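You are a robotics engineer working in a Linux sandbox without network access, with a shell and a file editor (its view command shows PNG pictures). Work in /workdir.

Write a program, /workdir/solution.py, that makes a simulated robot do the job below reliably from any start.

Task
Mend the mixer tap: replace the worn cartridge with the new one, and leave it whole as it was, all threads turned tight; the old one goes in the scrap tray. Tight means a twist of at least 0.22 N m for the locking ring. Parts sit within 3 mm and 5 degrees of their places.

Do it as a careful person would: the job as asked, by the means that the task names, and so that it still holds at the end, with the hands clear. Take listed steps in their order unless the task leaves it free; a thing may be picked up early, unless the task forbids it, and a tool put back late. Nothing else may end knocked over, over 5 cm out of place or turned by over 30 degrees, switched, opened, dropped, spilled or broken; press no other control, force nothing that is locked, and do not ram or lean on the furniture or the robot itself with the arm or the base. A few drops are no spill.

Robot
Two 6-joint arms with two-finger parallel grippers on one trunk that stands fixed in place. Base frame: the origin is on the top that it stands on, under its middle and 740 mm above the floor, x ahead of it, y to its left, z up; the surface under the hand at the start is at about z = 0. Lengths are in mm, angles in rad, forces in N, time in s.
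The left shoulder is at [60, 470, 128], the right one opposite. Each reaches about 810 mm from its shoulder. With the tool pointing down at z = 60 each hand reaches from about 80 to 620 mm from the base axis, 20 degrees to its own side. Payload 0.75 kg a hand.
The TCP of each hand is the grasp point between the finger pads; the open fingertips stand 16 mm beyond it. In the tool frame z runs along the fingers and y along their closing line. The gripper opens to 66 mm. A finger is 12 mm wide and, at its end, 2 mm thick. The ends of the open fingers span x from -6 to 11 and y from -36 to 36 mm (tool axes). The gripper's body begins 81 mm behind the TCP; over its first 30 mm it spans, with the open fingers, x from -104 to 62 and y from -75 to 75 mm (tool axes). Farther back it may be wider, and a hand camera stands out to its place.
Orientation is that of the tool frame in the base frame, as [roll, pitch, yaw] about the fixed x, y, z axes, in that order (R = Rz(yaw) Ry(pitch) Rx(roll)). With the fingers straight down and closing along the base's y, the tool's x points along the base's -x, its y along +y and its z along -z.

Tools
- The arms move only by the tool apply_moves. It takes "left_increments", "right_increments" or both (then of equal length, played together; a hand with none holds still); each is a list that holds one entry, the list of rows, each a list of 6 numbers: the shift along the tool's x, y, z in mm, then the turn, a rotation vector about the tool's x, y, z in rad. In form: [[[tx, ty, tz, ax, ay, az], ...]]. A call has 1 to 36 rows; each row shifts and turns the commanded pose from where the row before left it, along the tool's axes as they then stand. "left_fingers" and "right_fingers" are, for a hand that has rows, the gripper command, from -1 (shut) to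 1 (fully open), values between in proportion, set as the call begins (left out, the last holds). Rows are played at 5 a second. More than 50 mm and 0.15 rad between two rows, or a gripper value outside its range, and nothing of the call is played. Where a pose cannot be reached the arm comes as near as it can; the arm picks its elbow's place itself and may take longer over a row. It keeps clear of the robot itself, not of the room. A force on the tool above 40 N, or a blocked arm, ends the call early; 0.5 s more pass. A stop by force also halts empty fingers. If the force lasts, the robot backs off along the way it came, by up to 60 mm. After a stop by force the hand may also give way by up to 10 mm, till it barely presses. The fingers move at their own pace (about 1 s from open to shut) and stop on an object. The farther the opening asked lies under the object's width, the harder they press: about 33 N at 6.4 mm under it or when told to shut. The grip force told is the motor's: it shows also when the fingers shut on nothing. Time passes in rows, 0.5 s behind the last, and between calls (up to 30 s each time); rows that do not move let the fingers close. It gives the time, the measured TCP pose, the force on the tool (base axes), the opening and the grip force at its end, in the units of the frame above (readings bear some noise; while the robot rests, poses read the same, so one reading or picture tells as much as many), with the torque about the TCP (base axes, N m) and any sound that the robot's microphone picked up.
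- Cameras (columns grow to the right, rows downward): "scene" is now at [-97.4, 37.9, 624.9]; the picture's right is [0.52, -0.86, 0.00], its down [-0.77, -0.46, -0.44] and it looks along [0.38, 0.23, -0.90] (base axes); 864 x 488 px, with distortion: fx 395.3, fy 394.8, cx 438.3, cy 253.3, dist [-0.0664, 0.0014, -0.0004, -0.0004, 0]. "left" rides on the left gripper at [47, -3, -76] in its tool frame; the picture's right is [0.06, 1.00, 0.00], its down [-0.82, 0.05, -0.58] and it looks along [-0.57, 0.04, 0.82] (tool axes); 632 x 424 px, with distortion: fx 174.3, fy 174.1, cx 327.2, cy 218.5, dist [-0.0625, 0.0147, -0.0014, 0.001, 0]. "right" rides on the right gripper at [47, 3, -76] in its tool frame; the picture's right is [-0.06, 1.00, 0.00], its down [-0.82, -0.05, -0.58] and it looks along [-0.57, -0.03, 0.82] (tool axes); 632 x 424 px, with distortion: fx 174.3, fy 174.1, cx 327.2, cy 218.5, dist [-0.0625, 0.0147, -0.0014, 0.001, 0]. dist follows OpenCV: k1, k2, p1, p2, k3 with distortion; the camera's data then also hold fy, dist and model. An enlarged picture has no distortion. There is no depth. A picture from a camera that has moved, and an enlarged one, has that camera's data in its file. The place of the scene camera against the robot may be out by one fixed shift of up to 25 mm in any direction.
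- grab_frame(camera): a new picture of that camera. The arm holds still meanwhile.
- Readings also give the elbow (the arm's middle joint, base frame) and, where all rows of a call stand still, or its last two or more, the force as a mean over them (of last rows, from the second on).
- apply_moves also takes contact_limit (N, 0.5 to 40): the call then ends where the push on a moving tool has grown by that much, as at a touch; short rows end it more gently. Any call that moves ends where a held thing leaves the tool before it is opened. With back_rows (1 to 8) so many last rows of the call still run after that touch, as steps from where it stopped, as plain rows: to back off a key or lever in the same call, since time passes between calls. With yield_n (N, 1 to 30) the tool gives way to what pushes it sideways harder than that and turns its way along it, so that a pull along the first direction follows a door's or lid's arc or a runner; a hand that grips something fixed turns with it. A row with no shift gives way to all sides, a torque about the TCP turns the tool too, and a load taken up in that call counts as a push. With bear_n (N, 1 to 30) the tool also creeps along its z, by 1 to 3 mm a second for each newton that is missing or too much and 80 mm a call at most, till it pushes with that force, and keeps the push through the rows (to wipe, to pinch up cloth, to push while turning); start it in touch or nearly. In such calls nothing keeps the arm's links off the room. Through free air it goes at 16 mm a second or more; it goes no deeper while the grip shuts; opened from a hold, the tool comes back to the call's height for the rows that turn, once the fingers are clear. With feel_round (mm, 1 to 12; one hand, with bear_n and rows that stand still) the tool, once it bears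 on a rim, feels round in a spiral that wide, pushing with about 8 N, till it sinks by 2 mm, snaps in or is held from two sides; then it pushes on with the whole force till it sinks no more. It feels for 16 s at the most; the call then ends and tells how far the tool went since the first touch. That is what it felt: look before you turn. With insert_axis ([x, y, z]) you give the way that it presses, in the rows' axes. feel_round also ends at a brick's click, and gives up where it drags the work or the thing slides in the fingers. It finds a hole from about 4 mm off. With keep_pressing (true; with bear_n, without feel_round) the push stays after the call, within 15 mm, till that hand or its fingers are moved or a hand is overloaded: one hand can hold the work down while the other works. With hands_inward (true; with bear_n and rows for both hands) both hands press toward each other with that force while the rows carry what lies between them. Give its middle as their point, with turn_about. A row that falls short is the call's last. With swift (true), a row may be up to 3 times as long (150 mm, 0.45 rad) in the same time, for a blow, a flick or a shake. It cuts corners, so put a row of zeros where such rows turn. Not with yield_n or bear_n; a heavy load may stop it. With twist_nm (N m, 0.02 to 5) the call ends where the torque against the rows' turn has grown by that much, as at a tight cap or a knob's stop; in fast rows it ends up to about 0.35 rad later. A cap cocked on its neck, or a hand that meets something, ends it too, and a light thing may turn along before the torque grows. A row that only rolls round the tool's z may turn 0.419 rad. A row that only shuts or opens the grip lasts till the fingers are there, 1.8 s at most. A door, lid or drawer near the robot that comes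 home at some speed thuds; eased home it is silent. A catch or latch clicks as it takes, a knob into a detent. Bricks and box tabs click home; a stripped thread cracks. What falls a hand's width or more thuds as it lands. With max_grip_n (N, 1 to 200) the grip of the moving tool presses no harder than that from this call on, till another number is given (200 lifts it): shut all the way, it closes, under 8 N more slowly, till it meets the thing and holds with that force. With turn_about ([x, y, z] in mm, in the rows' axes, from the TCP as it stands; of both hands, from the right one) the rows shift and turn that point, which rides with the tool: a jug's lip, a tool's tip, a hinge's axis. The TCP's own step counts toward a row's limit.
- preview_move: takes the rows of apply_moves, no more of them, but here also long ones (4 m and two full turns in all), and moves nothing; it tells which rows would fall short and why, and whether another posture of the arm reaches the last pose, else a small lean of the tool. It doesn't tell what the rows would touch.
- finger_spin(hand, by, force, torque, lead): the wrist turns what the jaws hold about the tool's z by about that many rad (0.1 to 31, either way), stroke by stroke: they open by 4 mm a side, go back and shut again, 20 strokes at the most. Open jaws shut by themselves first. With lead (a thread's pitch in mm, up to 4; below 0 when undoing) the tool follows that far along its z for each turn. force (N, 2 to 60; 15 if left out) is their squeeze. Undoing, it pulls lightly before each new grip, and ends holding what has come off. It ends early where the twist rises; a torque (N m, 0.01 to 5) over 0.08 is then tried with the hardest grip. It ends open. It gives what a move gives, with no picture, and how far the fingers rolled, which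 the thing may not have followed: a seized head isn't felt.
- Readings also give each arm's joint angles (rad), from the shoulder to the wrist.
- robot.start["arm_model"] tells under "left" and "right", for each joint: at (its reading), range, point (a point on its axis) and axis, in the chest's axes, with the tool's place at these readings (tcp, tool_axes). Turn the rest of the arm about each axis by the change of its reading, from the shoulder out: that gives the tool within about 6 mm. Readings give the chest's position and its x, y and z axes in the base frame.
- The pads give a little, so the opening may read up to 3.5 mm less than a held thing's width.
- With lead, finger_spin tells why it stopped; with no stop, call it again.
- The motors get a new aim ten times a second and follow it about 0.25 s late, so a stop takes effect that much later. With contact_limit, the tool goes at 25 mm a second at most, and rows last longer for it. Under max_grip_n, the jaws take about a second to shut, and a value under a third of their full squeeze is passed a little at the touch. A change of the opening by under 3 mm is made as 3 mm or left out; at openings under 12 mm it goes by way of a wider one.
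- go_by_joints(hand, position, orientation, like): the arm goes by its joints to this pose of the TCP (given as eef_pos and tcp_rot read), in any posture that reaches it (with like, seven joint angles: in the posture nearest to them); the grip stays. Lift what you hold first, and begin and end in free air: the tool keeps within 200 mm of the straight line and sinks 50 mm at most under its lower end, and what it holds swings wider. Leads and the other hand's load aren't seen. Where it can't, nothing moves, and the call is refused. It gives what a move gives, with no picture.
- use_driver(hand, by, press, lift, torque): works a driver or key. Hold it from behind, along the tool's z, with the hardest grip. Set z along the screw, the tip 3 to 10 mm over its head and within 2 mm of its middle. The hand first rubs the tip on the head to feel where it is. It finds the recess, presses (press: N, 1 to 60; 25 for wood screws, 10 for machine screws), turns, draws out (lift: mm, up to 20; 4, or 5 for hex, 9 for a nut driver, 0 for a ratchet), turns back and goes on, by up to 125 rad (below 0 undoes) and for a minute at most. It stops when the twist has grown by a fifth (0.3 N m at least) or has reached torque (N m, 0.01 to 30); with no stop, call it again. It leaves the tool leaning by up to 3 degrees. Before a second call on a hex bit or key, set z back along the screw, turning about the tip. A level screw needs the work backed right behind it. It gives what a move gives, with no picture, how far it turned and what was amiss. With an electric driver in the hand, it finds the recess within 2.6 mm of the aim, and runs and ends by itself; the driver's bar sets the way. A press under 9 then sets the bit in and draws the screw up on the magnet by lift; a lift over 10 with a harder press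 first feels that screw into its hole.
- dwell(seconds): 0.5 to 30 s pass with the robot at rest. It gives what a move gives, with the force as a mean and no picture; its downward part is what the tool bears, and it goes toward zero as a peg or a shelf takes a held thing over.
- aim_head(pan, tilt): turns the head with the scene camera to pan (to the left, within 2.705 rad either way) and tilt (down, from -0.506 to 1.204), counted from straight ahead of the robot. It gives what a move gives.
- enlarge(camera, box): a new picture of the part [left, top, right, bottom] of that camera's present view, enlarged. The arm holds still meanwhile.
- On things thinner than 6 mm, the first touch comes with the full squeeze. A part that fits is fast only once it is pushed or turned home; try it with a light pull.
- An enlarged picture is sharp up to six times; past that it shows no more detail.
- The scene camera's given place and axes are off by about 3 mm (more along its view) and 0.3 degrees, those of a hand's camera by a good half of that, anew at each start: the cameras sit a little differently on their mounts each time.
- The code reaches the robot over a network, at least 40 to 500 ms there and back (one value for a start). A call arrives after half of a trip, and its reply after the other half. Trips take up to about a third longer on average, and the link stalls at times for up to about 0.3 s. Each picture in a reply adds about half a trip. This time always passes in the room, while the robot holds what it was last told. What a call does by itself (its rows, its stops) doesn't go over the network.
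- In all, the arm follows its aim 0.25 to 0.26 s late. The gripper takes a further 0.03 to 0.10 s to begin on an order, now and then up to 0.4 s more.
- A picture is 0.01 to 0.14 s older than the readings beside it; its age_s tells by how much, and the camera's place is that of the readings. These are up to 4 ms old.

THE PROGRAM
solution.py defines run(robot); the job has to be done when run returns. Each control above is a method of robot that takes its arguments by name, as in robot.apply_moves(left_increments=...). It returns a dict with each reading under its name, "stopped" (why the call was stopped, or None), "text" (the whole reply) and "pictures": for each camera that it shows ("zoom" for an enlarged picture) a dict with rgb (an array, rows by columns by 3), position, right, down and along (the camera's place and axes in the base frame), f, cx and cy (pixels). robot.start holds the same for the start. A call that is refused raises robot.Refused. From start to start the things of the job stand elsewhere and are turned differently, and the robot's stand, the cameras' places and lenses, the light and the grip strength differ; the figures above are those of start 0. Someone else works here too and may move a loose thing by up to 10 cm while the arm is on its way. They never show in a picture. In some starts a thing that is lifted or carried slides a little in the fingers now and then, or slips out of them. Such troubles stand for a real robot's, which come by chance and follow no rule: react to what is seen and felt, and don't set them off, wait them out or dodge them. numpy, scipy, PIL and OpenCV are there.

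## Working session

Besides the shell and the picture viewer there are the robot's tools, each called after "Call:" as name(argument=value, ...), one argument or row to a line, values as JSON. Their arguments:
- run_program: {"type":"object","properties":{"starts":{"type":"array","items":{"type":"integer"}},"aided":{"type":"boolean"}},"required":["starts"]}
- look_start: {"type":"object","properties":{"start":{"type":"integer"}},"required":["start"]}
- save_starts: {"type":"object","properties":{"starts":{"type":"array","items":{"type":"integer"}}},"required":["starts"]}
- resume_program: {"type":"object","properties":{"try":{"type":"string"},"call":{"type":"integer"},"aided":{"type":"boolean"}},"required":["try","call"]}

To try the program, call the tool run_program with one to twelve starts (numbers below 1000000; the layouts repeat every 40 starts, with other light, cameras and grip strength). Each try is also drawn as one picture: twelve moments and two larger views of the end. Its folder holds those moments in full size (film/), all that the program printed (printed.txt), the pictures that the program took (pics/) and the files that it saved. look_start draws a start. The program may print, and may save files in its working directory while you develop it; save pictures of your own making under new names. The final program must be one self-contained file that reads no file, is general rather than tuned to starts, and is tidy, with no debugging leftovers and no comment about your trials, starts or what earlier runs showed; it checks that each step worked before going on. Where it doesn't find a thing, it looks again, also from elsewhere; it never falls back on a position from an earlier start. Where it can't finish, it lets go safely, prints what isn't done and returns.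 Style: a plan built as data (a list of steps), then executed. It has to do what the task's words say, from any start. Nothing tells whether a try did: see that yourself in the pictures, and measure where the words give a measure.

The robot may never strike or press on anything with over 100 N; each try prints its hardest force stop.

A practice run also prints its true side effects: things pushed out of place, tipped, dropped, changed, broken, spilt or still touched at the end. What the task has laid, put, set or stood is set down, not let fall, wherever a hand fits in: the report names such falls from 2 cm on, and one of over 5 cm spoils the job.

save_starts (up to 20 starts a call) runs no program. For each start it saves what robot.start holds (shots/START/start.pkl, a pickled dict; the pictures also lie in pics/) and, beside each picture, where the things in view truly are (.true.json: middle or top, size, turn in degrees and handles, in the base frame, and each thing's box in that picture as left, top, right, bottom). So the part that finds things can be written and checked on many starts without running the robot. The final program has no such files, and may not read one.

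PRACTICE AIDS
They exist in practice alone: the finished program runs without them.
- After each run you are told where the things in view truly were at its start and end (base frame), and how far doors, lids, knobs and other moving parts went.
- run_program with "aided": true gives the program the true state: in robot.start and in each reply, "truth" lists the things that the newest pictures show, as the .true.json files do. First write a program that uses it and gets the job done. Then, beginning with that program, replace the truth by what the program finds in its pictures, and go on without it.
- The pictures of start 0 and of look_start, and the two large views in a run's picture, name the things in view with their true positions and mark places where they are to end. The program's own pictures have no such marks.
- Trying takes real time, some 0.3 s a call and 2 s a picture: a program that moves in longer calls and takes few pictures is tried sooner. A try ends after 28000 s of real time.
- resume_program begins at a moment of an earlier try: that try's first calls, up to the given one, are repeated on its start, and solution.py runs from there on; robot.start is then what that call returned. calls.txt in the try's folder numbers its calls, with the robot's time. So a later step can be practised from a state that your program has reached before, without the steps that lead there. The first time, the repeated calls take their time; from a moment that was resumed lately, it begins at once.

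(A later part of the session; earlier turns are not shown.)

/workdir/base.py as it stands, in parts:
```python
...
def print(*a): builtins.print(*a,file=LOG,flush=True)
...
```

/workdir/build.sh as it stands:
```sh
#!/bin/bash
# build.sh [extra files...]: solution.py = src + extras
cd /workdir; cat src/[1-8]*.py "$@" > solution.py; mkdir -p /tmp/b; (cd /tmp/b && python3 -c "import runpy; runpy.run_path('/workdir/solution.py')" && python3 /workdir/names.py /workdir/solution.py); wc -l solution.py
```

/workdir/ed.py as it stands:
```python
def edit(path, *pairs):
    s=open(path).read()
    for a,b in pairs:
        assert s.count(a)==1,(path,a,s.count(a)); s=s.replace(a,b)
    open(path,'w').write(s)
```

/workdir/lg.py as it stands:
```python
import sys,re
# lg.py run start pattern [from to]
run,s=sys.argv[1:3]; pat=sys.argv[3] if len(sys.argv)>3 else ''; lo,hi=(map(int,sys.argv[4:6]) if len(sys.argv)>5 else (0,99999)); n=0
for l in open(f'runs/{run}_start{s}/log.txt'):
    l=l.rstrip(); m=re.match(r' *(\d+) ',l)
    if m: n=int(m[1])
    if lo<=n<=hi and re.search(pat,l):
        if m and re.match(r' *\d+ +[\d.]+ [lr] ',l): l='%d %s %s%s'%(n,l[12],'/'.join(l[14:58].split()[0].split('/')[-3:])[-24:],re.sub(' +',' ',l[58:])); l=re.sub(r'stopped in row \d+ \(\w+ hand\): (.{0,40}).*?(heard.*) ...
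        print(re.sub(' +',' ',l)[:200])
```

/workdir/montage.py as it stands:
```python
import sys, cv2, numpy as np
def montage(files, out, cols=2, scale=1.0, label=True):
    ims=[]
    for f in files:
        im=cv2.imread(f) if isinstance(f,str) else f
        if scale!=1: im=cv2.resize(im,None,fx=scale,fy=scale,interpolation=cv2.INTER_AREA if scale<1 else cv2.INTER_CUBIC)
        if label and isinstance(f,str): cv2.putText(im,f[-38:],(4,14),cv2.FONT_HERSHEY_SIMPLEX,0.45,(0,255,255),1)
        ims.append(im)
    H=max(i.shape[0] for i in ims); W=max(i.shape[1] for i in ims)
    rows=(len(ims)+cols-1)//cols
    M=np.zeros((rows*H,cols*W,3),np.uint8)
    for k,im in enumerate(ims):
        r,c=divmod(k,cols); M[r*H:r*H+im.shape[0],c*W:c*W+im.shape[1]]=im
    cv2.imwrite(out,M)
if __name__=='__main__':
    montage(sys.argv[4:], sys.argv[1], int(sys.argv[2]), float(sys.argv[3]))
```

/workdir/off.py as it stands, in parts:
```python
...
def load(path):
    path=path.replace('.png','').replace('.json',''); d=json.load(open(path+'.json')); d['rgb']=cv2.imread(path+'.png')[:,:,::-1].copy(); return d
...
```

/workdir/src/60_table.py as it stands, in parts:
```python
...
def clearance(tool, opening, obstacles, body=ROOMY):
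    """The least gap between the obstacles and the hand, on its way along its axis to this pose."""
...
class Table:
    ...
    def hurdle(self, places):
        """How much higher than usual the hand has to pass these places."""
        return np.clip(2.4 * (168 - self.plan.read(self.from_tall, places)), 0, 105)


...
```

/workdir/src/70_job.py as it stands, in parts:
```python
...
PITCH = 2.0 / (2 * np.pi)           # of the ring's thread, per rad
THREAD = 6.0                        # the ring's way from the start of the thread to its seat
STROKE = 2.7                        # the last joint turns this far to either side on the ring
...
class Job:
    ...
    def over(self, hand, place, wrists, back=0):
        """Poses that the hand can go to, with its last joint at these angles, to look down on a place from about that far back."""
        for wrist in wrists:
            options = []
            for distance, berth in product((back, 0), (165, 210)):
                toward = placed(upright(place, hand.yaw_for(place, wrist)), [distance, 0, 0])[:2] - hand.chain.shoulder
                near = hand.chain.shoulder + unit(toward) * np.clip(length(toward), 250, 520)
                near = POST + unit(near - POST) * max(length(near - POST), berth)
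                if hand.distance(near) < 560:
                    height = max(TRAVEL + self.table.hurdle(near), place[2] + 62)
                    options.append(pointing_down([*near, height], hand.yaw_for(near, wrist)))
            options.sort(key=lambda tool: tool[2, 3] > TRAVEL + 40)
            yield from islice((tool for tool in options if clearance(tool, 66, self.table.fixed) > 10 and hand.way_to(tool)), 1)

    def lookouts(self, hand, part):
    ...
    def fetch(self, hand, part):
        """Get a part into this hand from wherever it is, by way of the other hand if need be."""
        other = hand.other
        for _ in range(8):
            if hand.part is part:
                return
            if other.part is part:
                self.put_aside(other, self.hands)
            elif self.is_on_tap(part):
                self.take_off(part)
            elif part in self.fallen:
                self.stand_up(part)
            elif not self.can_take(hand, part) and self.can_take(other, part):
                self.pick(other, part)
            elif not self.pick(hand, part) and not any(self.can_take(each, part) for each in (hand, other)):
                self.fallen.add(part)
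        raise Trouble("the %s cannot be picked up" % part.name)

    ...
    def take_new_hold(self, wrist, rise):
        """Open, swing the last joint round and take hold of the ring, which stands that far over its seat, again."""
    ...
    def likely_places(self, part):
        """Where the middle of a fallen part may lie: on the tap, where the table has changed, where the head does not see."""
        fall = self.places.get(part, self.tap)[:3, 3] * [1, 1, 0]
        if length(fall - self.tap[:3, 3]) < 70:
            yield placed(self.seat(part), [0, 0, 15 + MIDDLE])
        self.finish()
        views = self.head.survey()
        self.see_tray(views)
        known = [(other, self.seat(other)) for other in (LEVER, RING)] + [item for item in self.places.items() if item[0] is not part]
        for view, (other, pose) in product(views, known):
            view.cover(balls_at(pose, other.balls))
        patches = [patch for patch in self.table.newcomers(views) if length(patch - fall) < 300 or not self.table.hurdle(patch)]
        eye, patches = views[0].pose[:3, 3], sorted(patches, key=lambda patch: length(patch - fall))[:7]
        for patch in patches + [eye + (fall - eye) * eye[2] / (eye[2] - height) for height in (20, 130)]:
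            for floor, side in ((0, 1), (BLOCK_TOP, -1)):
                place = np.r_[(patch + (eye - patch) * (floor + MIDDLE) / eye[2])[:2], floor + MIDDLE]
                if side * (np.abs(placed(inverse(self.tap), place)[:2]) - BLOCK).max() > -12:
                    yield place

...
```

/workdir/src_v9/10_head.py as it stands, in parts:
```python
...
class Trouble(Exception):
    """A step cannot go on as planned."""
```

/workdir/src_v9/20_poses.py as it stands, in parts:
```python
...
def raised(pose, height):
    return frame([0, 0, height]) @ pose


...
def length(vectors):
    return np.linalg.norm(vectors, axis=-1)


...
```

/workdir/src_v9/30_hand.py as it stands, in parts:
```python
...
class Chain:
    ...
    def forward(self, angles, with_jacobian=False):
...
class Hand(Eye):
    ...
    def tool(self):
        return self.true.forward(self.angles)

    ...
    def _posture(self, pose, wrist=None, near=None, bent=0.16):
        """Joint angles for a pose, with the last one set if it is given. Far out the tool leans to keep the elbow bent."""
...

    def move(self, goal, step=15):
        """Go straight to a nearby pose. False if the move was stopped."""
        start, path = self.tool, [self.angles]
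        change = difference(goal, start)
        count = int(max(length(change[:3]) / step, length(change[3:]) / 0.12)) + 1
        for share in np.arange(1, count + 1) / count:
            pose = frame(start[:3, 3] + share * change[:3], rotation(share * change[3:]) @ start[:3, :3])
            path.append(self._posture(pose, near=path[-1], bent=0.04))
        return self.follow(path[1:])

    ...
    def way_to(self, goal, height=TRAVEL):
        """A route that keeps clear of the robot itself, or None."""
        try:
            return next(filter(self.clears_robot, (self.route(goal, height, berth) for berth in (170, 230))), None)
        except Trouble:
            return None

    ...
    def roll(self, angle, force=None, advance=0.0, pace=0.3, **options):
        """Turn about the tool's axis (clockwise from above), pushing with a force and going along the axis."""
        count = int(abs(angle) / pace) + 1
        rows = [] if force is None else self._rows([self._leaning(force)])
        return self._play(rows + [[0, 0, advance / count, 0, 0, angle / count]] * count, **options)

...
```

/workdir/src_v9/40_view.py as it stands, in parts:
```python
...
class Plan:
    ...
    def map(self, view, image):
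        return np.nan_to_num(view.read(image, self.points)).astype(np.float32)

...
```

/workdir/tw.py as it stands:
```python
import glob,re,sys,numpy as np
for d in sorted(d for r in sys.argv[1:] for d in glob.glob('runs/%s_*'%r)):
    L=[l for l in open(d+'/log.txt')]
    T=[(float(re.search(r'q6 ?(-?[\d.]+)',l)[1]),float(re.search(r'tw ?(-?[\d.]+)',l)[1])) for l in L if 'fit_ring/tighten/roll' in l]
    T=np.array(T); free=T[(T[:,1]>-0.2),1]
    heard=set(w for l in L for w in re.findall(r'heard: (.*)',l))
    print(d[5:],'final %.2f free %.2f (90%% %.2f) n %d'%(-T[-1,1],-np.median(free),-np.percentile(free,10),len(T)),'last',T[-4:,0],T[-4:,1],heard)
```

```bash
cd /workdir; cat off.py | head -40; python3 - <<'E'
import pickle,numpy as np,glob
np.set_printoptions(precision=2,suppress=True,linewidth=200)
def recs(d):
    f=open(d+'/rec.pkl','rb'); out=[]
    while True:
        try: out.append(pickle.load(f))
        except EOFError: return out
r=recs('runs/045_start320')
print(np.array(r[0][2]['arm_model']['left']['range']).T)
for n in range(149,160):
    name,kw,d,who=r[n]
    if 'left_joint angles' in d: print(n,name,np.array(d['left_joint angles']),d['left_eef_pos'],d['left_force'])
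    if n in(153,155): print(np.array(kw['left_increments'][0])[:10]); print(d['text'][:900])
# elbow minimum and largest force in normal runs
for d in sorted(glob.glob('runs/03[5-9]_*')+glob.glob('runs/04[01]_*')):
    try: r=recs(d)
    except Exception: continue
    m=[(x[2][s+'_joint angles'][3],np.linalg.norm(x[2][s+'_force'])) for x in r if x[0]=='apply_moves' for s in('left','right') if s+'_increments' in x[1] and 'press' not in x[3]]
    m=np.array(m)
    if len(m) and m[:,0].min()<0.45: print(d,'min elbow %.2f'%m[:,0].min(),'max F %.0f at %.2f'%(m[:,1].max(),m[m[:,1].argmax(),0]))
E
```

```text
"""offline helpers: loads the program's parts into this namespace"""
import glob,json,pickle,sys,os
for _f in sorted(glob.glob('/workdir/src/[1-8]*.py')): exec(compile(open(_f).read(),_f,'exec'))
from scipy.optimize import least_squares
from plot import panel,save
from montage import montage
np.set_printoptions(precision=2, suppress=True, linewidth=190)
def load(path):
    path=path.replace('.png','').replace('.json',''); d=json.load(open(path+'.json')); d['rgb']=cv2.imread(path+'.png')[:,:,::-1].copy(); return d
def recs(run):
    out=[]; f=open(f'/workdir/runs/{run}/rec.pkl','rb')
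    while True:
        try: out.append(pickle.load(f))
        except (EOFError,pickle.UnpicklingError): return out
class Stub:
    def __init__(s,start): s.start=start
def shot(s): return pickle.load(open(f'/workdir/shots/{s}/start.pkl','rb'))
def things(s): return {t['name']:t for c in ('scene','left','right') for t in json.load(open(f'/workdir/shots/{s}/pics/000_{c}.true.json'))['things']}
def draw(view,sets,box=None,scale=1.5,gamma=0.7,text=''):
    x0,y0,x1,y1=box or (0,0,*view.size); c=cv2.resize(view.rgb[y0:y1,x0:x1,::-1],None,fx=scale,fy=scale,interpolation=cv2.INTER_CUBIC); c=np.clip(255*(c/255.)**gamma,0,255).astype(np.uint8)
    for uv,col in zip(sets,[(0,255,0),(0,0,255),(255,0,255),(255,255,0),(0,255,255)]*5):
        for u,v in (np.reshape(uv,(-1,2))-[x0,y0]+.5)*scale-.5:
            if 0<=u<c.shape[1] and 0<=v<c.shape[0]: cv2.circle(c,(int(round(u)),int(round(v))),1,col,-1)
    cv2.putText(c,text,(4,16),0,0.5,(0,255,255),1)
    return c
def views(run):
    V=pickle.load(open(f'/workdir/runs/{run}/views.pkl','rb')); files=sorted((f for f in glob.glob(f'/workdir/runs/{run}/pics/*.png') if not os.path.basename(f).startswith('000')),key=lambda f:int(os.path.basename(f).split('_')[0]))
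    R=[(n,r) for n,(name,kw,r,who) in enumerate(recs(run)) if name in('grab_frame','enlarge')]
    assert len(R)==len(files),(len(R),len(files)); byn={n:f for (n,r),f in zip(R,files)}
    for v in V:
        v['file']=byn[v['n']]; v['run']=run
    return V
def as_view_old(v):
    view=View(load(v['file']),v['pose']); view.angles=v['angles']; return view
class _H: pass
def as_view(v):
    view=View(load(v['file']),v['pose']); view.angles=v['angles']; wood=v['wood'] if 'wood' in v else v['woods'][v['side']]
    view.colours=Colours(view.rgb,wood); view.n=v['n']
    if v['side']!='scene':
        h=_H(); h.width=v['width']; h.mount=v['mount']; view.covered=finger_mask(view,h)
[[-3.05 -1.82  0.    0.03 -3.05 -1.83 -3.05]
 [ 3.05  1.22  0.    3.11  3.05  2.2   3.05]]
150 apply_moves [1.26 0.61 0.   0.66 0.   1.9  2.1 ] [210.3, -7.8, 230.2] [0.8, -3.6, 1.6]
151 apply_moves [ 0.88  0.82  0.    0.25  0.01  2.1  -2.1 ] [389.4, 70.2, 234.9] [-5.2, 5.7, -2.6]
153 apply_moves [ 0.9   0.9   0.    0.11  0.01  2.2  -1.72] [378.3, 68.9, 228.6] [19.7, -25.0, 19.9]
[[ -2.5   -2.   -21.1   -0.08   0.05  -0.  ]
 [ -2.2   -0.3    8.5    0.03  -0.02  -0.06]
 [ -2.    -0.1    8.5    0.03  -0.02  -0.06]
 [ -7.3   -9.1  -15.9   -0.02   0.01  -0.12]
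 [ -4.7   -5.4    0.7    0.    -0.    -0.12]
 [ -4.    -5.9    0.7    0.    -0.    -0.12]
 [ -3.2   -6.3    0.7    0.    -0.    -0.12]
 [ -2.4   -6.7    0.7    0.    -0.    -0.12]
 [ -1.5   -6.9    0.7    0.     0.    -0.12]
 [ -0.7   -7.     0.7    0.     0.    -0.12]]
clock: 327.6
left_eef_pos: [378.3, 68.9, 228.6]
left_tcp_rot: [-3.075, 0.019, 0.518]
left_force: [19.7, -25.0, 19.9]
left_torque: [-0.27, -0.21, 0.06]
left_gripper_width: 65.9
left_gripper_force: 0.0
left_joint angles: [0.897, 0.901, 0.0, 0.106, 0.009, 2.203, -1.723]
left_elbow: [229.8, 257.1, 267.8]
right_eef_pos: [300.3, -470.2, 326.1]
right_tcp_rot: [-3.14, -0.007, -3.138]
right_force: [0.5, -0.7, 0.9]
right_torque: [-0.01, 0.01, -0.01]
right_gripper_width: 65.9
right_gripper_force: 0.2
right_joint angles: [0.002, -0.337, 0.0, 1.585, -0.003, 1.901, -0.003]
right_elbow: [16.9, -470.0, 430.9]
left joints allow a turn about the tool's z of: [1.222, -4.712]
chest position: [-0.1, 0.0, 128.0]
chest axes: [[1.0, 0.0, 0.0], [0.0, 1.0, 0.0], [0.0, 0.0, 1.0]]
head pan, tilt: [0.099, 1.121]
stops so far: 1, the hardest at 40 N
stopped in row 7 (left hand): the force on the tool passed its limit
154 apply_moves [ 0.89  0.89  0.    0.12  0.02  2.19 -1.72] [380.7, 68.8, 232.0] [7.3, -10.4, 4.0]
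155 apply_moves [ 0.89  0.89  0.    0.15  0.02  2.18 -1.72] [381.5, 68.5, 223.1] [-1.2, 1.1, -6.0]
[[  0.3   -1.8  -11.3   -0.08   0.02  -0.  ]
 [-10.6    1.6   -4.2   -0.01   0.     0.08]
 [-10.4    2.6   -4.2   -0.01   0.     0.08]
 [-10.1    2.8   -2.7   -0.01   0.     0.08]
 [ -9.8    3.6   -2.7   -0.01   0.     0.08]
 [ -8.8    6.2    7.1    0.01  -0.01   0.08]
 [ -8.2    7.     7.1    0.01  -0.01   0.08]
 [  1.1   -0.7   -0.     0.01  -0.01  -0.  ]]
clock: 329.9
left_eef_pos: [381.5, 68.5, 223.1]
left_tcp_rot: [-3.068, 0.026, 0.522]
left_force: [-1.2, 1.1, -6.0]
left_torque: [0.03, -0.06, 0.05]
left_gripper_width: 65.9
left_gripper_force: 0.1
left_joint angles: [0.89, 0.892, 0.0, 0.148, 0.016, 2.178, -1.723]
left_elbow: [230.0, 259.0, 269.9]
left hand out of reach, approached as far as the arm can: row 1 (row 1: joint 3, 5 at its end (1 is at the shoulder); short by 11.0 mm and 0.087 rad)
right_eef_pos: [300.3, -470.2, 326.1]
right_tcp_rot: [-3.14, -0.007, -3.138]
right_force: [-0.1, -0.5, 0.1]
right_torque: [0.0, 0.05, 0.0]
right_gripper_width: 65.9
right_gripper_force: 0.1
right_joint angles: [0.002, -0.337, 0.0, 1.585, -0.003, 1.901, -0.003]
right_elbow: [16.9, -470.0, 430.9]
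left joints allow a turn about the tool's z of: [1.222, -4.712]
chest position: [-0.1, 0.0, 128.0]
chest axes: [[1.0, 0.0, 0.0], [0.0, 1.0, 0.0], [0.0, 0.0,
156 apply_moves [ 0.89  0.89  0.    0.13  0.02  2.18 -1.72] [380.7, 68.7, 228.0] [-3.7, 5.3, -10.4]
157 apply_moves [ 0.89  0.87  0.    0.1   0.02  2.2  -1.72] [377.4, 72.1, 244.5] [20.8, -24.9, 22.2]
159 apply_moves [ 0.09 -0.35  0.    1.57  0.02  1.93  0.07] [291.1, 444.0, 332.6] [9.8, -1.4, 7.3]
runs/035_start201 min elbow 0.34 max F 29 at 0.63
runs/035_start202 min elbow 0.33 max F 34 at 0.63
runs/035_start203 min elbow 0.35 max F 34 at 0.56
runs/035_start204 min elbow 0.33 max F 31 at 0.67
runs/035_start205 min elbow 0.33 max F 33 at 0.57
runs/035_start206 min elbow 0.39 max F 31 at 0.60
runs/035_start21 min elbow 0.40 max F 32 at 0.87
runs/035_start61 min elbow 0.37 max F 29 at 0.78
runs/036_start207 min elbow 0.37 max F 33 at 0.61
runs/036_start60 min elbow 0.36 max F 36 at 0.62
runs/036_start62 min elbow 0.37 max F 31 at 0.62
runs/036_start63 min elbow 0.40 max F 30 at 0.65
runs/036_start67 min elbow 0.39 max F 38 at 0.83
runs/037_start208 min elbow 0.41 max F 32 at 0.70
runs/037_start209 min elbow 0.37 max F 32 at 0.62
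runs/037_start211 min elbow 0.41 max F 31 at 0.68
runs/037_start213 min elbow 0.38 max F 31 at 0.70
runs/037_start215 min elbow 0.33 max F 27 at 0.72
runs/038_start216 min elbow 0.42 max F 32 at 0.63
runs/038_start217 min elbow 0.37 max F 31 at 0.66
runs/038_start218 min elbow 0.37 max F 31 at 0.65
runs/038_start219 min elbow 0.24 max F 34 at 0.63
runs/038_start220 min elbow 0.41 max F 36 at 0.66
runs/038_start221 min elbow 0.34 max F 31 at 0.69
runs/038_start222 min elbow 0.28 max F 31 at 0.66
runs/038_start223 min elbow 0.33 max F 31 at 0.62
runs/039_start224 min elbow 0.35 max F 26 at 0.53
runs/039_start227 min elbow 0.32 max F 34 at 0.54
runs/039_start240 min elbow 0.32 max F 32 at 0.62
runs/039_start241 min elbow 0.36 max F 29 at 0.81
runs/039_start242 min elbow 0.35 max F 33 at 0.62
runs/039_start243 min elbow 0.32 max F 34 at 0.62
runs/040_start244 min elbow 0.35 max F 32 at 0.59
runs/040_start245 min elbow 0.38 max F 34 at 0.55
runs/040_start247 min elbow 0.32 max F 33 at 0.62
runs/040_start250 min elbow 0.41 max F 33 at 0.66
runs/041_start246 min elbow 0.32 max F 32 at 0.55
runs/041_start248 min elbow 0.40 max F 33 at 0.72
runs/041_start249 min elbow 0.39 max F 32 at 0.63
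runs/041_start251 min elbow 0.38 max F 32 at 0.56
runs/041_start253 min elbow 0.34 max F 33 at 0.65
runs/041_start255 min elbow 0.44 max F 27 at 0.66
```

```bash
cd /workdir; cp -r src src_v10; python3 - <<'E'
from ed import edit
edit('src/70_job.py',
("length(patch - fall) < 300 or not self.table.hurdle(patch)]","length(patch - fall) < 300 or self.table.hurdle(patch) < 100]"),
("np.clip(length(toward), 250, 520)","np.clip(length(toward), 250, 500)"),
("""            yield from islice((tool for tool in options if clearance(tool, 66, self.table.fixed) > 10 and hand.way_to(tool)), 1)
""","""            free = (tool for tool in options if clearance(tool, 66, self.table.fixed) > 10 and hand.way_to(tool))
            yield from map(hand.eased, islice(free, 1))
"""),
("""        for _ in range(8):
            start = hand.angles[5]
            for _ in range(3):
                turn = min(STROKE - hand.angles[5], 2 * STROKE / 3)
                hand.roll(-turn, 0, -PITCH * turn)
            rise = min(rise + PITCH * (hand.angles[5] - start), THREAD)
            if rise > THREAD - 0.6:
                level = hand.tool[2, 3]
                hand.move(raised(hand.tool, 8), 3)
                if hand.tool[2, 3] > level + 4.5:
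                    return
            self.take_new_hold(-STROKE, rise)
""","""        for stroke in range(9):
            if rise > THREAD - 0.6:
                level = hand.tool[2, 3]
                hand.move(raised(hand.tool, 8), 3)
                if hand.tool[2, 3] > level + 4.5:
                    return
            if stroke:
                self.take_new_hold(-STROKE, rise)
            start = hand.angles[5]
            for _ in range(3):
                turn = min(STROKE - hand.angles[5], 2 * STROKE / 3)
                if not hand.roll(-turn, 0, -PITCH * turn):
                    raise Trouble("the hand was stopped while it turned the locking ring")
            rise = min(rise + PITCH * (hand.angles[5] - start), THREAD)
"""))
edit('src/30_hand.py',
("""    def move(self, goal, step=15):""","""    def eased(self, pose):
        \"\"\"A pose that need not be kept exactly, leant far enough for a well bent elbow.\"\"\"
        return self.true.forward(self._posture(pose, bent=0.25))

    def move(self, goal, step=15):"""))
E
sed -n 1,103p src/60_table.py; grep -h "unscrew" runs/0[34]*/log.txt | grep -c "out of reach"
```

```text
# ---------------------------------------------------------------- keeping clear

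TAP_BALLS = np.vstack([balls([0, 0, 60], [0, 0, 165], 26), balls([0, 0, 75], [192, 0, 124], 12),
                       balls([192, 0, 124], [192, 0, 102], 11)]
                      + [balls([-65, y, 20], [65, y, 20], 26) for y in range(-55, 56, 22)])
POST_BALLS = np.vstack([balls([0, 0, 0], [0, 0, 35], 45), balls([0, 0, 40], [-160, 0, 560], 30)])
TRAY = np.array([70.0, 50.0])       # half sizes
TRAY_FLOOR, TRAY_RIM = 4.0, 24.0
RIM_BALLS = np.vstack([balls([*TRAY * [x, y], 15], [*TRAY * [-y, x], 15], 6) for x, y in product((1, -1), (1, -1))])
# The hand's body as boxes in the tool frame, which reach back without end: least x, most x, half width, foremost z.
ROOMY = [(-104, 62, 75, -81), (27, 67, 22, -58)]
SNUG = [(-35, 35, 75, -81), (-104, 0, 30, -81), (27, 67, 22, -58)]
BODY_CORNERS = np.vstack([lattice([-39, 39], [-79, 79], [-78]), lattice([-108, 66], [-34, 34], [-78])])


def clearance(tool, opening, obstacles, body=ROOMY):
    """The least gap between the obstacles and the hand, on its way along its axis to this pose."""
    x, y, z = placed(inverse(tool), obstacles[:, :3]).T
    back = np.clip(FINGERTIP - z, 0, 97)
    fingers = [np.maximum(-2 - 0.17 * back - x, x - 9 - 0.21 * back), np.abs(y) - opening / 2 - 3 - 0.41 * back, z - FINGERTIP]
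    boxes = [[np.maximum(least - x, x - most), np.abs(y) - half, z - front] for least, most, half, front in body]
    boxes = np.array([fingers, *boxes]).transpose(0, 2, 1)
    return (length(np.maximum(boxes, 0)) + np.minimum(boxes.max(2), 0) - obstacles[:, 3]).min()


def hand_height(tool, opening):
    """How high the lowest point of the hand is."""
    return placed(tool, np.vstack([lattice([-2, 9], [-opening / 2 - 3, opening / 2 + 3], [FINGERTIP]), BODY_CORNERS]))[:, 2].min()


def rod_clearance(middle, direction, radius, obstacles):
    """The least gap between the obstacles and a thing that is drawn away in this direction."""
    offsets = obstacles[:, :3] - middle
    return (length(offsets - np.maximum(offsets @ direction, 0)[:, None] * direction) - obstacles[:, 3] - radius).min()


class Table:
    """Where the table top is bare, and how high the unknown things on it may stand."""

    def __init__(self, views, tap, hands):
        self.plan, self.bare, self.first = Plan([250, 0], 650, 5, 0), 0, views
        self.update(views)
        low = cv2.dilate(self._seen(views, "red", "blue"), np.ones((7, 7)))
        near_tap = np.all(np.abs(placed(inverse(tap), self.plan.points)[..., :2]) < BLOCK + 30, axis=2)
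        regions = cv2.connectedComponents(low | (self.bare > 0) | near_tap)[1]
        unknown = (regions != regions[near_tap][0]).astype(np.uint8)
        unknown = cv2.morphologyEx(unknown, cv2.MORPH_CLOSE, cv2.getStructuringElement(cv2.MORPH_ELLIPSE, (17, 17)))
        self.open = cv2.dilate(unknown, np.ones((3, 3))) == 0
        height = np.minimum(2.75 * cv2.distanceTransform(unknown, cv2.DIST_L2, 5) * self.plan.cell, 270)
        slopes = (height > 40) & (cv2.erode(height, np.ones((5, 5))) < 270)
        tops = np.dstack([self.plan.points[..., :2], height, np.full(height.shape, 4.0)])
        self.fixed = np.vstack([tops[::2, ::2][slopes[::2, ::2]], POST_BALLS, balls_at(tap, TAP_BALLS)])
        arms = np.min([hand.distance(self.plan.points) for hand in hands], axis=0) < 190
        self.from_tall = cv2.distanceTransform(((height < 200) | arms).astype(np.uint8), cv2.DIST_L2, 5) * self.plan.cell

    def _seen(self, views, *colours):
        """Where one of the pictures shows one of these colours."""
        maps = [self.plan.map(view, getattr(view.colours, colour)) for view, colour in product(views, colours)]
        return (np.max(maps, axis=0) > 0.5).astype(np.uint8)

    def update(self, views):
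        """Take in new pictures. Where an arm hides the table, what was seen before holds."""
        arm = cv2.dilate(cv2.erode(self._seen(views, "dark", "grey"), np.ones((13, 13))), np.ones((25, 25)))
        bare = self._seen(views, "bare") | arm & (self.bare > 0)
        self.bare = cv2.distanceTransform(cv2.morphologyEx(bare, cv2.MORPH_CLOSE, np.ones((5, 5))), cv2.DIST_L2, 5) * self.plan.cell

    def newcomers(self, views):
        """The places at which new pictures show something small that the first ones did not."""
        changed = False
        for view, first in zip(views, self.first):
            now, before = (np.dstack([each.read(image, self.plan.points) for image in each.colours.tones]) for each in (view, first))
            open_to_view = self.open & (view.read(view.covered | view.colours.red, self.plan.points) == 0)
            changed |= (length(now - before) > 0.3) & (length(now) > 0.3) & open_to_view
        for patch in blobs(cv2.morphologyEx(changed.astype(np.uint8), cv2.MORPH_OPEN, np.ones((3, 3))), 12):
            places = self.plan.points[0, 0] + self.plan.cell * np.pad(patch, [(0, 0), (0, 1)])
            while 12 <= len(places) < 600:
                distances = length(places - places[:, None])
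                densest = np.exp(-(distances / 25) ** 2).sum(1).argmax()
                yield places[densest]
                places = places[distances[densest] > 55]

    def room(self, places):
        """How far these places are from the nearest spot that is not bare table."""
        return self.plan.read(self.bare, places)

    def hurdle(self, places):
        """How much higher than usual the hand has to pass these places."""
        return np.clip(2.4 * (168 - self.plan.read(self.from_tall, places)), 0, 105)


def find_tray(view, near, reach):
    """The pose of the red tray within reach of a pose, or None. The picture may show only a part of it."""
    red = (view.colours.redness > 0.27) & (view.colours.yellowness < 0.12) & (view.covered == 0)
    for blob in blobs(red, 150)[:4]:
        plan = Plan(np.median(view.on_level(blob[::7], TRAY_RIM), axis=0), 170, 3, TRAY_RIM)
        votes = plan.map(view, (1.0 - view.covered) * (2.0 * red - 1))
        pose, _ = plan.best_rectangle(votes, -0.6 * votes, TRAY, 15, np.radians(np.arange(0, 180, 5)))
        inside = votes[np.all(np.abs(placed(inverse(pose), plan.points)[..., :2]) < TRAY, axis=2)]
        if np.sum(inside > 0) > 0.8 * max(np.sum(inside != 0), 0.3 * len(inside)) and length((pose - near)[:2, 3]) < reach:
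            return at_height(pose, TRAY_FLOOR)
    return None


0
```

```bash
cd /workdir; ./build.sh dev_tail.py dev_fall.py
```

```text
2389 solution.py
```

Call:
run_program(
  starts=[224,267,281,282,284,285,287,288],
)

```text
start 224: the program ran to its end; ended at 548 s after 423 calls; force stops 0; side effects: none; picture: runs/046_start224/film.png
truly, at the start (base frame, mm): new cartridge middle [123.0, 109.0, 34.0], turned 38.0 degrees; locking ring middle [220.0, 20.0, 141.0], turned -90.0 degrees; tap lever middle [220.0, 58.0, 177.0], turned -90.0 degrees; tray top [212.0, 316.0, 4.0], turned -83.0 degrees; scrap tray middle [212.0, 316.0, 13.0], turned -83.0 degrees; leaflet middle [465.0, 127.0, 133.0], turned -93.0 degrees
truly, at the end (base frame, mm): new cartridge middle [219.0, 21.0, 146.0], turned -90.0 degrees; locking ring middle [220.0, 20.0, 141.0], turned -156.0 degrees; tap lever middle [220.0, 58.0, 177.0], turned -90.0 degrees; worn cartridge middle [213.0, 309.0, 38.0], turned 0.0 degrees; tray top [212.0, 316.0, 4.0], turned -83.0 degrees; scrap tray middle [212.0, 316.0, 13.0], turned -83.0 degrees; leaflet middle [465.0, 127.0, 133.0], turned -93.0 degrees
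The tap is mended.
calls 423 clock 548.0 real 435 MB 238

start 267: the program ran to its end; ended at 545 s after 414 calls; force stops 0; side effects: none; picture: runs/046_start267/film.png
truly, at the start (base frame, mm): new cartridge middle [226.0, 27.0, 34.0], turned 134.0 degrees; locking ring middle [320.0, 20.0, 141.0], turned -90.0 degrees; tap lever middle [320.0, 58.0, 177.0], turned -90.0 degrees; tray top [399.0, 281.0, 4.0], turned -105.0 degrees; scrap tray middle [399.0, 281.0, 13.0], turned -105.0 degrees; leaflet middle [621.0, 168.0, 133.0], turned -82.0 degrees
truly, at the end (base frame, mm): new cartridge middle [319.0, 20.0, 146.0], turned 90.0 degrees; locking ring middle [320.0, 20.0, 141.0], turned 65.0 degrees; tap lever middle [320.0, 58.0, 177.0], turned -90.0 degrees; worn cartridge middle [394.0, 312.0, 38.0], turned -49.0 degrees; tray top [399.0, 281.0, 4.0], turned -105.0 degrees; scrap tray middle [399.0, 281.0, 13.0], turned -105.0 degrees; shelf stud box middle [110.0, 670.0, 14.0], turned -172.0 degrees
Trouble: the scrap tray is not in sight.
Trouble: the scrap tray is not in sight.
The tap is mended.
calls 414 clock 544.9 real 436 MB 239

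start 281: the program ran to its end; ended at 517 s after 468 calls; force stops 0; side effects: none; picture: runs/046_start281/film.png
truly, at the start (base frame, mm): new cartridge middle [260.0, -45.0, 34.0], turned 21.0 degrees; locking ring middle [130.0, 130.0, 141.0], turned 90.0 degrees; tap lever middle [130.0, 92.0, 177.0], turned 90.0 degrees; tray top [115.0, -262.0, 4.0], turned 89.0 degrees; shelf stud box middle [340.0, -520.0, 14.0], turned 8.0 degrees; scrap tray middle [115.0, -262.0, 13.0], turned 89.0 degrees
truly, at the end (base frame, mm): new cartridge middle [129.0, 130.0, 146.0], turned 90.0 degrees; locking ring middle [130.0, 130.0, 141.0], turned 9.0 degrees; tap lever middle [130.0, 92.0, 177.0], turned 90.0 degrees; worn cartridge middle [124.0, -272.0, 38.0], turned -172.0 degrees; tray top [115.0, -262.0, 4.0], turned 89.0 degrees; shelf stud box middle [340.0, -520.0, 14.0], turned 8.0 degrees; scrap tray middle [115.0, -262.0, 13.0], turned 89.0 degrees
The tap is mended.
calls 468 clock 517.0 real 437 MB 240

start 282: the program ran to its end; ended at 530 s after 426 calls; force stops 3, the hardest at 40 N; side effects: none; picture: runs/046_start282/film.png
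truly, at the start (base frame, mm): new cartridge middle [186.0, 109.0, 34.0], turned -157.0 degrees; locking ring middle [320.0, 20.0, 141.0], turned -90.0 degrees; tap lever middle [320.0, 58.0, 177.0], turned -90.0 degrees; tray top [257.0, 315.0, 4.0], turned 1.0 degrees; scrap tray middle [257.0, 315.0, 13.0], turned 1.0 degrees
truly, at the end (base frame, mm): new cartridge middle [320.0, 20.0, 146.0], turned -90.0 degrees; locking ring middle [320.0, 20.0, 141.0], turned -167.0 degrees; tap lever middle [320.0, 58.0, 177.0], turned -90.0 degrees; worn cartridge middle [251.0, 328.0, 38.0], turned 13.0 degrees; tray top [257.0, 315.0, 4.0], turned 1.0 degrees; scrap tray middle [257.0, 315.0, 13.0], turned 1.0 degrees; shelf stud box middle [110.0, 670.0, 14.0], turned -172.0 degrees
The tap is mended.
calls 426 clock 530.1 real 436 MB 243

start 284: the program ran to its end; ended at 583 s after 418 calls; force stops 0; side effects: none; picture: runs/046_start284/film.png
truly, at the start (base frame, mm): new cartridge middle [89.0, 113.0, 34.0], turned 2.0 degrees; locking ring middle [170.0, -30.0, 141.0], turned -90.0 degrees; tap lever middle [170.0, 8.0, 177.0], turned -90.0 degrees; tray top [116.0, 251.0, 4.0], turned -83.0 degrees; scrap tray middle [116.0, 251.0, 13.0], turned -83.0 degrees
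truly, at the end (base frame, mm): locking ring middle [170.0, -30.0, 141.0], turned -162.0 degrees; tap lever middle [170.0, 8.0, 177.0], turned -91.0 degrees; worn cartridge middle [112.0, 252.0, 38.0], turned -144.0 degrees; tray top [116.0, 251.0, 4.0], turned -83.0 degrees; scrap tray middle [116.0, 251.0, 13.0], turned -83.0 degrees
The tap is mended.
calls 418 clock 582.7 real 466 MB 235

start 285: the program ran to its end; ended at 995 s after 653 calls; force stops 0; side effects: none; picture: runs/046_start285/film.png
truly, at the start (base frame, mm): new cartridge middle [102.0, 237.0, 34.0], turned -61.0 degrees; locking ring middle [320.0, 20.0, 141.0], turned -90.0 degrees; tap lever middle [320.0, 58.0, 177.0], turned -90.0 degrees; tray top [287.0, 282.0, 4.0], turned -49.0 degrees; scrap tray middle [287.0, 282.0, 13.0], turned -49.0 degrees
truly, at the end (base frame, mm): locking ring middle [320.0, 20.0, 141.0], turned -162.0 degrees; tap lever middle [320.0, 58.0, 177.0], turned -90.0 degrees; worn cartridge middle [293.0, 296.0, 38.0], turned 21.0 degrees; tray top [287.0, 282.0, 4.0], turned -49.0 degrees; scrap tray middle [287.0, 282.0, 13.0], turned -49.0 degrees; shelf stud box middle [110.0, 670.0, 14.0], turned -172.0 degrees
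Trouble: the lever slipped out.
The tap is mended.
calls 653 clock 994.7 real 777 MB 394

start 287: the program ran to its end; ended at 520 s after 448 calls; force stops 1, the hardest at 40 N; side effects: none; picture: runs/046_start287/film.png
truly, at the start (base frame, mm): new cartridge middle [67.0, 171.0, 34.0], turned 161.0 degrees; locking ring middle [170.0, -30.0, 141.0], turned -90.0 degrees; tap lever middle [170.0, 8.0, 177.0], turned -90.0 degrees; tray top [202.0, 343.0, 4.0], turned -121.0 degrees; scrap tray middle [202.0, 343.0, 13.0], turned -121.0 degrees
truly, at the end (base frame, mm): new cartridge middle [169.0, -30.0, 146.0], turned -91.0 degrees; locking ring middle [170.0, -30.0, 141.0], turned 82.0 degrees; tap lever middle [170.0, 8.0, 177.0], turned -90.0 degrees; worn cartridge middle [206.0, 360.0, 38.0], turned -39.0 degrees; tray top [202.0, 343.0, 4.0], turned -121.0 degrees; scrap tray middle [202.0, 343.0, 13.0], turned -121.0 degrees
The tap is mended.
calls 448 clock 520.3 real 437 MB 243

start 288: the program ran to its end; ended at 658 s after 510 calls; force stops 0; side effects: none; picture: runs/046_start288/film.png
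truly, at the start (base frame, mm): new cartridge middle [75.0, 299.0, 34.0], turned -66.0 degrees; locking ring middle [170.0, -30.0, 141.0], turned -90.0 degrees; tap lever middle [170.0, 8.0, 177.0], turned -90.0 degrees; tray top [54.0, 147.0, 4.0], turned -15.0 degrees
truly, at the end (base frame, mm): new cartridge middle [169.0, -30.0, 146.0], turned 90.0 degrees; locking ring middle [170.0, -30.0, 141.0], turned -179.0 degrees; tap lever middle [170.0, 8.0, 177.0], turned -90.0 degrees; worn cartridge middle [68.0, 154.0, 38.0], turned 177.0 degrees; tray top [54.0, 147.0, 4.0], turned -15.0 degrees
Trouble: the lever slipped out.
The tap is mended.
calls 510 clock 657.8 real 522 MB 341
```

```bash
cd /workdir; python3 lg.py 046 267 'TRAY|TROUBLE|picture scene'; python3 lg.py 046 282 'STOP|TROUBLE'; python3 lg.py 046 287 'STOP|TROUBLE'; python3 tw.py 046; ls runs/046_start267/pics | head -60
```

```text
 2 picture scene find_tap/survey
 4 picture scene find_tap/survey
 6 picture scene find_tap/survey
 7 picture scene find_tap
TRAY 3 False None
 11 picture scene calibrate/survey
 13 picture scene calibrate/survey
 15 picture scene calibrate/survey
 57 picture scene remove/put_aside/parking/survey
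 59 picture scene remove/put_aside/parking/survey
 61 picture scene remove/put_aside/parking/survey
 128 picture scene remove/put_aside/parking/survey
 130 picture scene remove/put_aside/parking/survey
 132 picture scene remove/put_aside/parking/survey
 150 picture scene scrap_worn/survey
 152 picture scene scrap_worn/survey
 154 picture scene scrap_worn/survey
TRAY 3 False None
 154 TROUBLE scrap_worn: the scrap tray is not in sight
 159 picture scene scrap_worn/survey
 161 picture scene scrap_worn/survey
 163 picture scene scrap_worn/survey
TRAY 3 False None
 163 TROUBLE scrap_worn: the scrap tray is not in sight
 165 picture scene scrap_worn/survey
 167 picture scene scrap_worn/survey
 169 picture scene scrap_worn/survey
TRAY 3 True (array([391.73, 311.2 ]), 170)
TRAY 1 True (array([395.69, 282.2 ]), 75)
TRAY 1 True (array([395.04, 280.05]), 75)
046_start224 final 0.51 free 0.05 (90% 0.08) n 39 last [ 0.   -0.01 -0.02 -0.04] [-0.25 -0.38 -0.45 -0.51] {'pop', 'snap'}
046_start267 final 0.63 free 0.06 (90% 0.10) n 39 last [ 0.33  0.19  0.05 -0.05] [-0.1  -0.08 -0.1  -0.63] {'pop', 'snap'}
046_start281 final 0.52 free 0.04 (90% 0.07) n 41 last [-0.06 -0.07 -0.09 -0.11] [-0.35 -0.42 -0.42 -0.52] {'pop', 'snap'}
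046_start282 final 0.49 free 0.07 (90% 0.09) n 42 last [-0.25 -0.27 -0.29 -0.3 ] [-0.38 -0.42 -0.43 -0.49] {'pop', 'snap'}
046_start284 final 0.51 free 0.05 (90% 0.08) n 42 last [-0.39 -0.41 -0.43 -0.44] [-0.37 -0.43 -0.46 -0.51] {'pop', 'snap'}
046_start285 final 0.54 free 0.06 (90% 0.08) n 42 last [-0.12 -0.15 -0.18 -0.28] [-0.39 -0.27 -0.2  -0.54] {'pop', 'snap'}
046_start287 final 0.60 free 0.07 (90% 0.09) n 39 last [ 0.02 -0.1  -0.12 -0.13] [-0.06 -0.35 -0.44 -0.6 ] {'pop', 'snap'}
046_start288 final 0.48 free 0.06 (90% 0.08) n 39 last [ 0.03 -0.1  -0.11 -0.12] [-0.05 -0.31 -0.39 -0.48] {'pop', 'snap'}
000_left.json
000_left.png
000_right.json
000_right.png
000_scene.json
000_scene.png
002_scene.json
002_scene.png
004_scene.json
004_scene.png
006_scene.json
006_scene.png
007_zoom.json
007_zoom.png
012_scene.json
012_scene.png
014_scene.json
014_scene.png
016_scene.json
016_scene.png
019_left.json
019_left.png
020_zoom.json
020_zoom.png
023_zoom.json
023_zoom.png
026_zoom.json
026_zoom.png
029_zoom.json
029_zoom.png
030_left.json
030_left.png
031_zoom.json
031_zoom.png
035_zoom.json
035_zoom.png
064_zoom.json
064_zoom.png
067_scene.json
067_scene.png
069_scene.json
069_scene.png
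071_scene.json
071_scene.png
073_zoom.json
073_zoom.png
092_zoom.json
092_zoom.png
149_zoom.json
149_zoom.png
151_scene.json
151_scene.png
153_scene.json
153_scene.png
155_scene.json
155_scene.png
159_zoom.json
159_zoom.png
174_scene.json
174_scene.png
```

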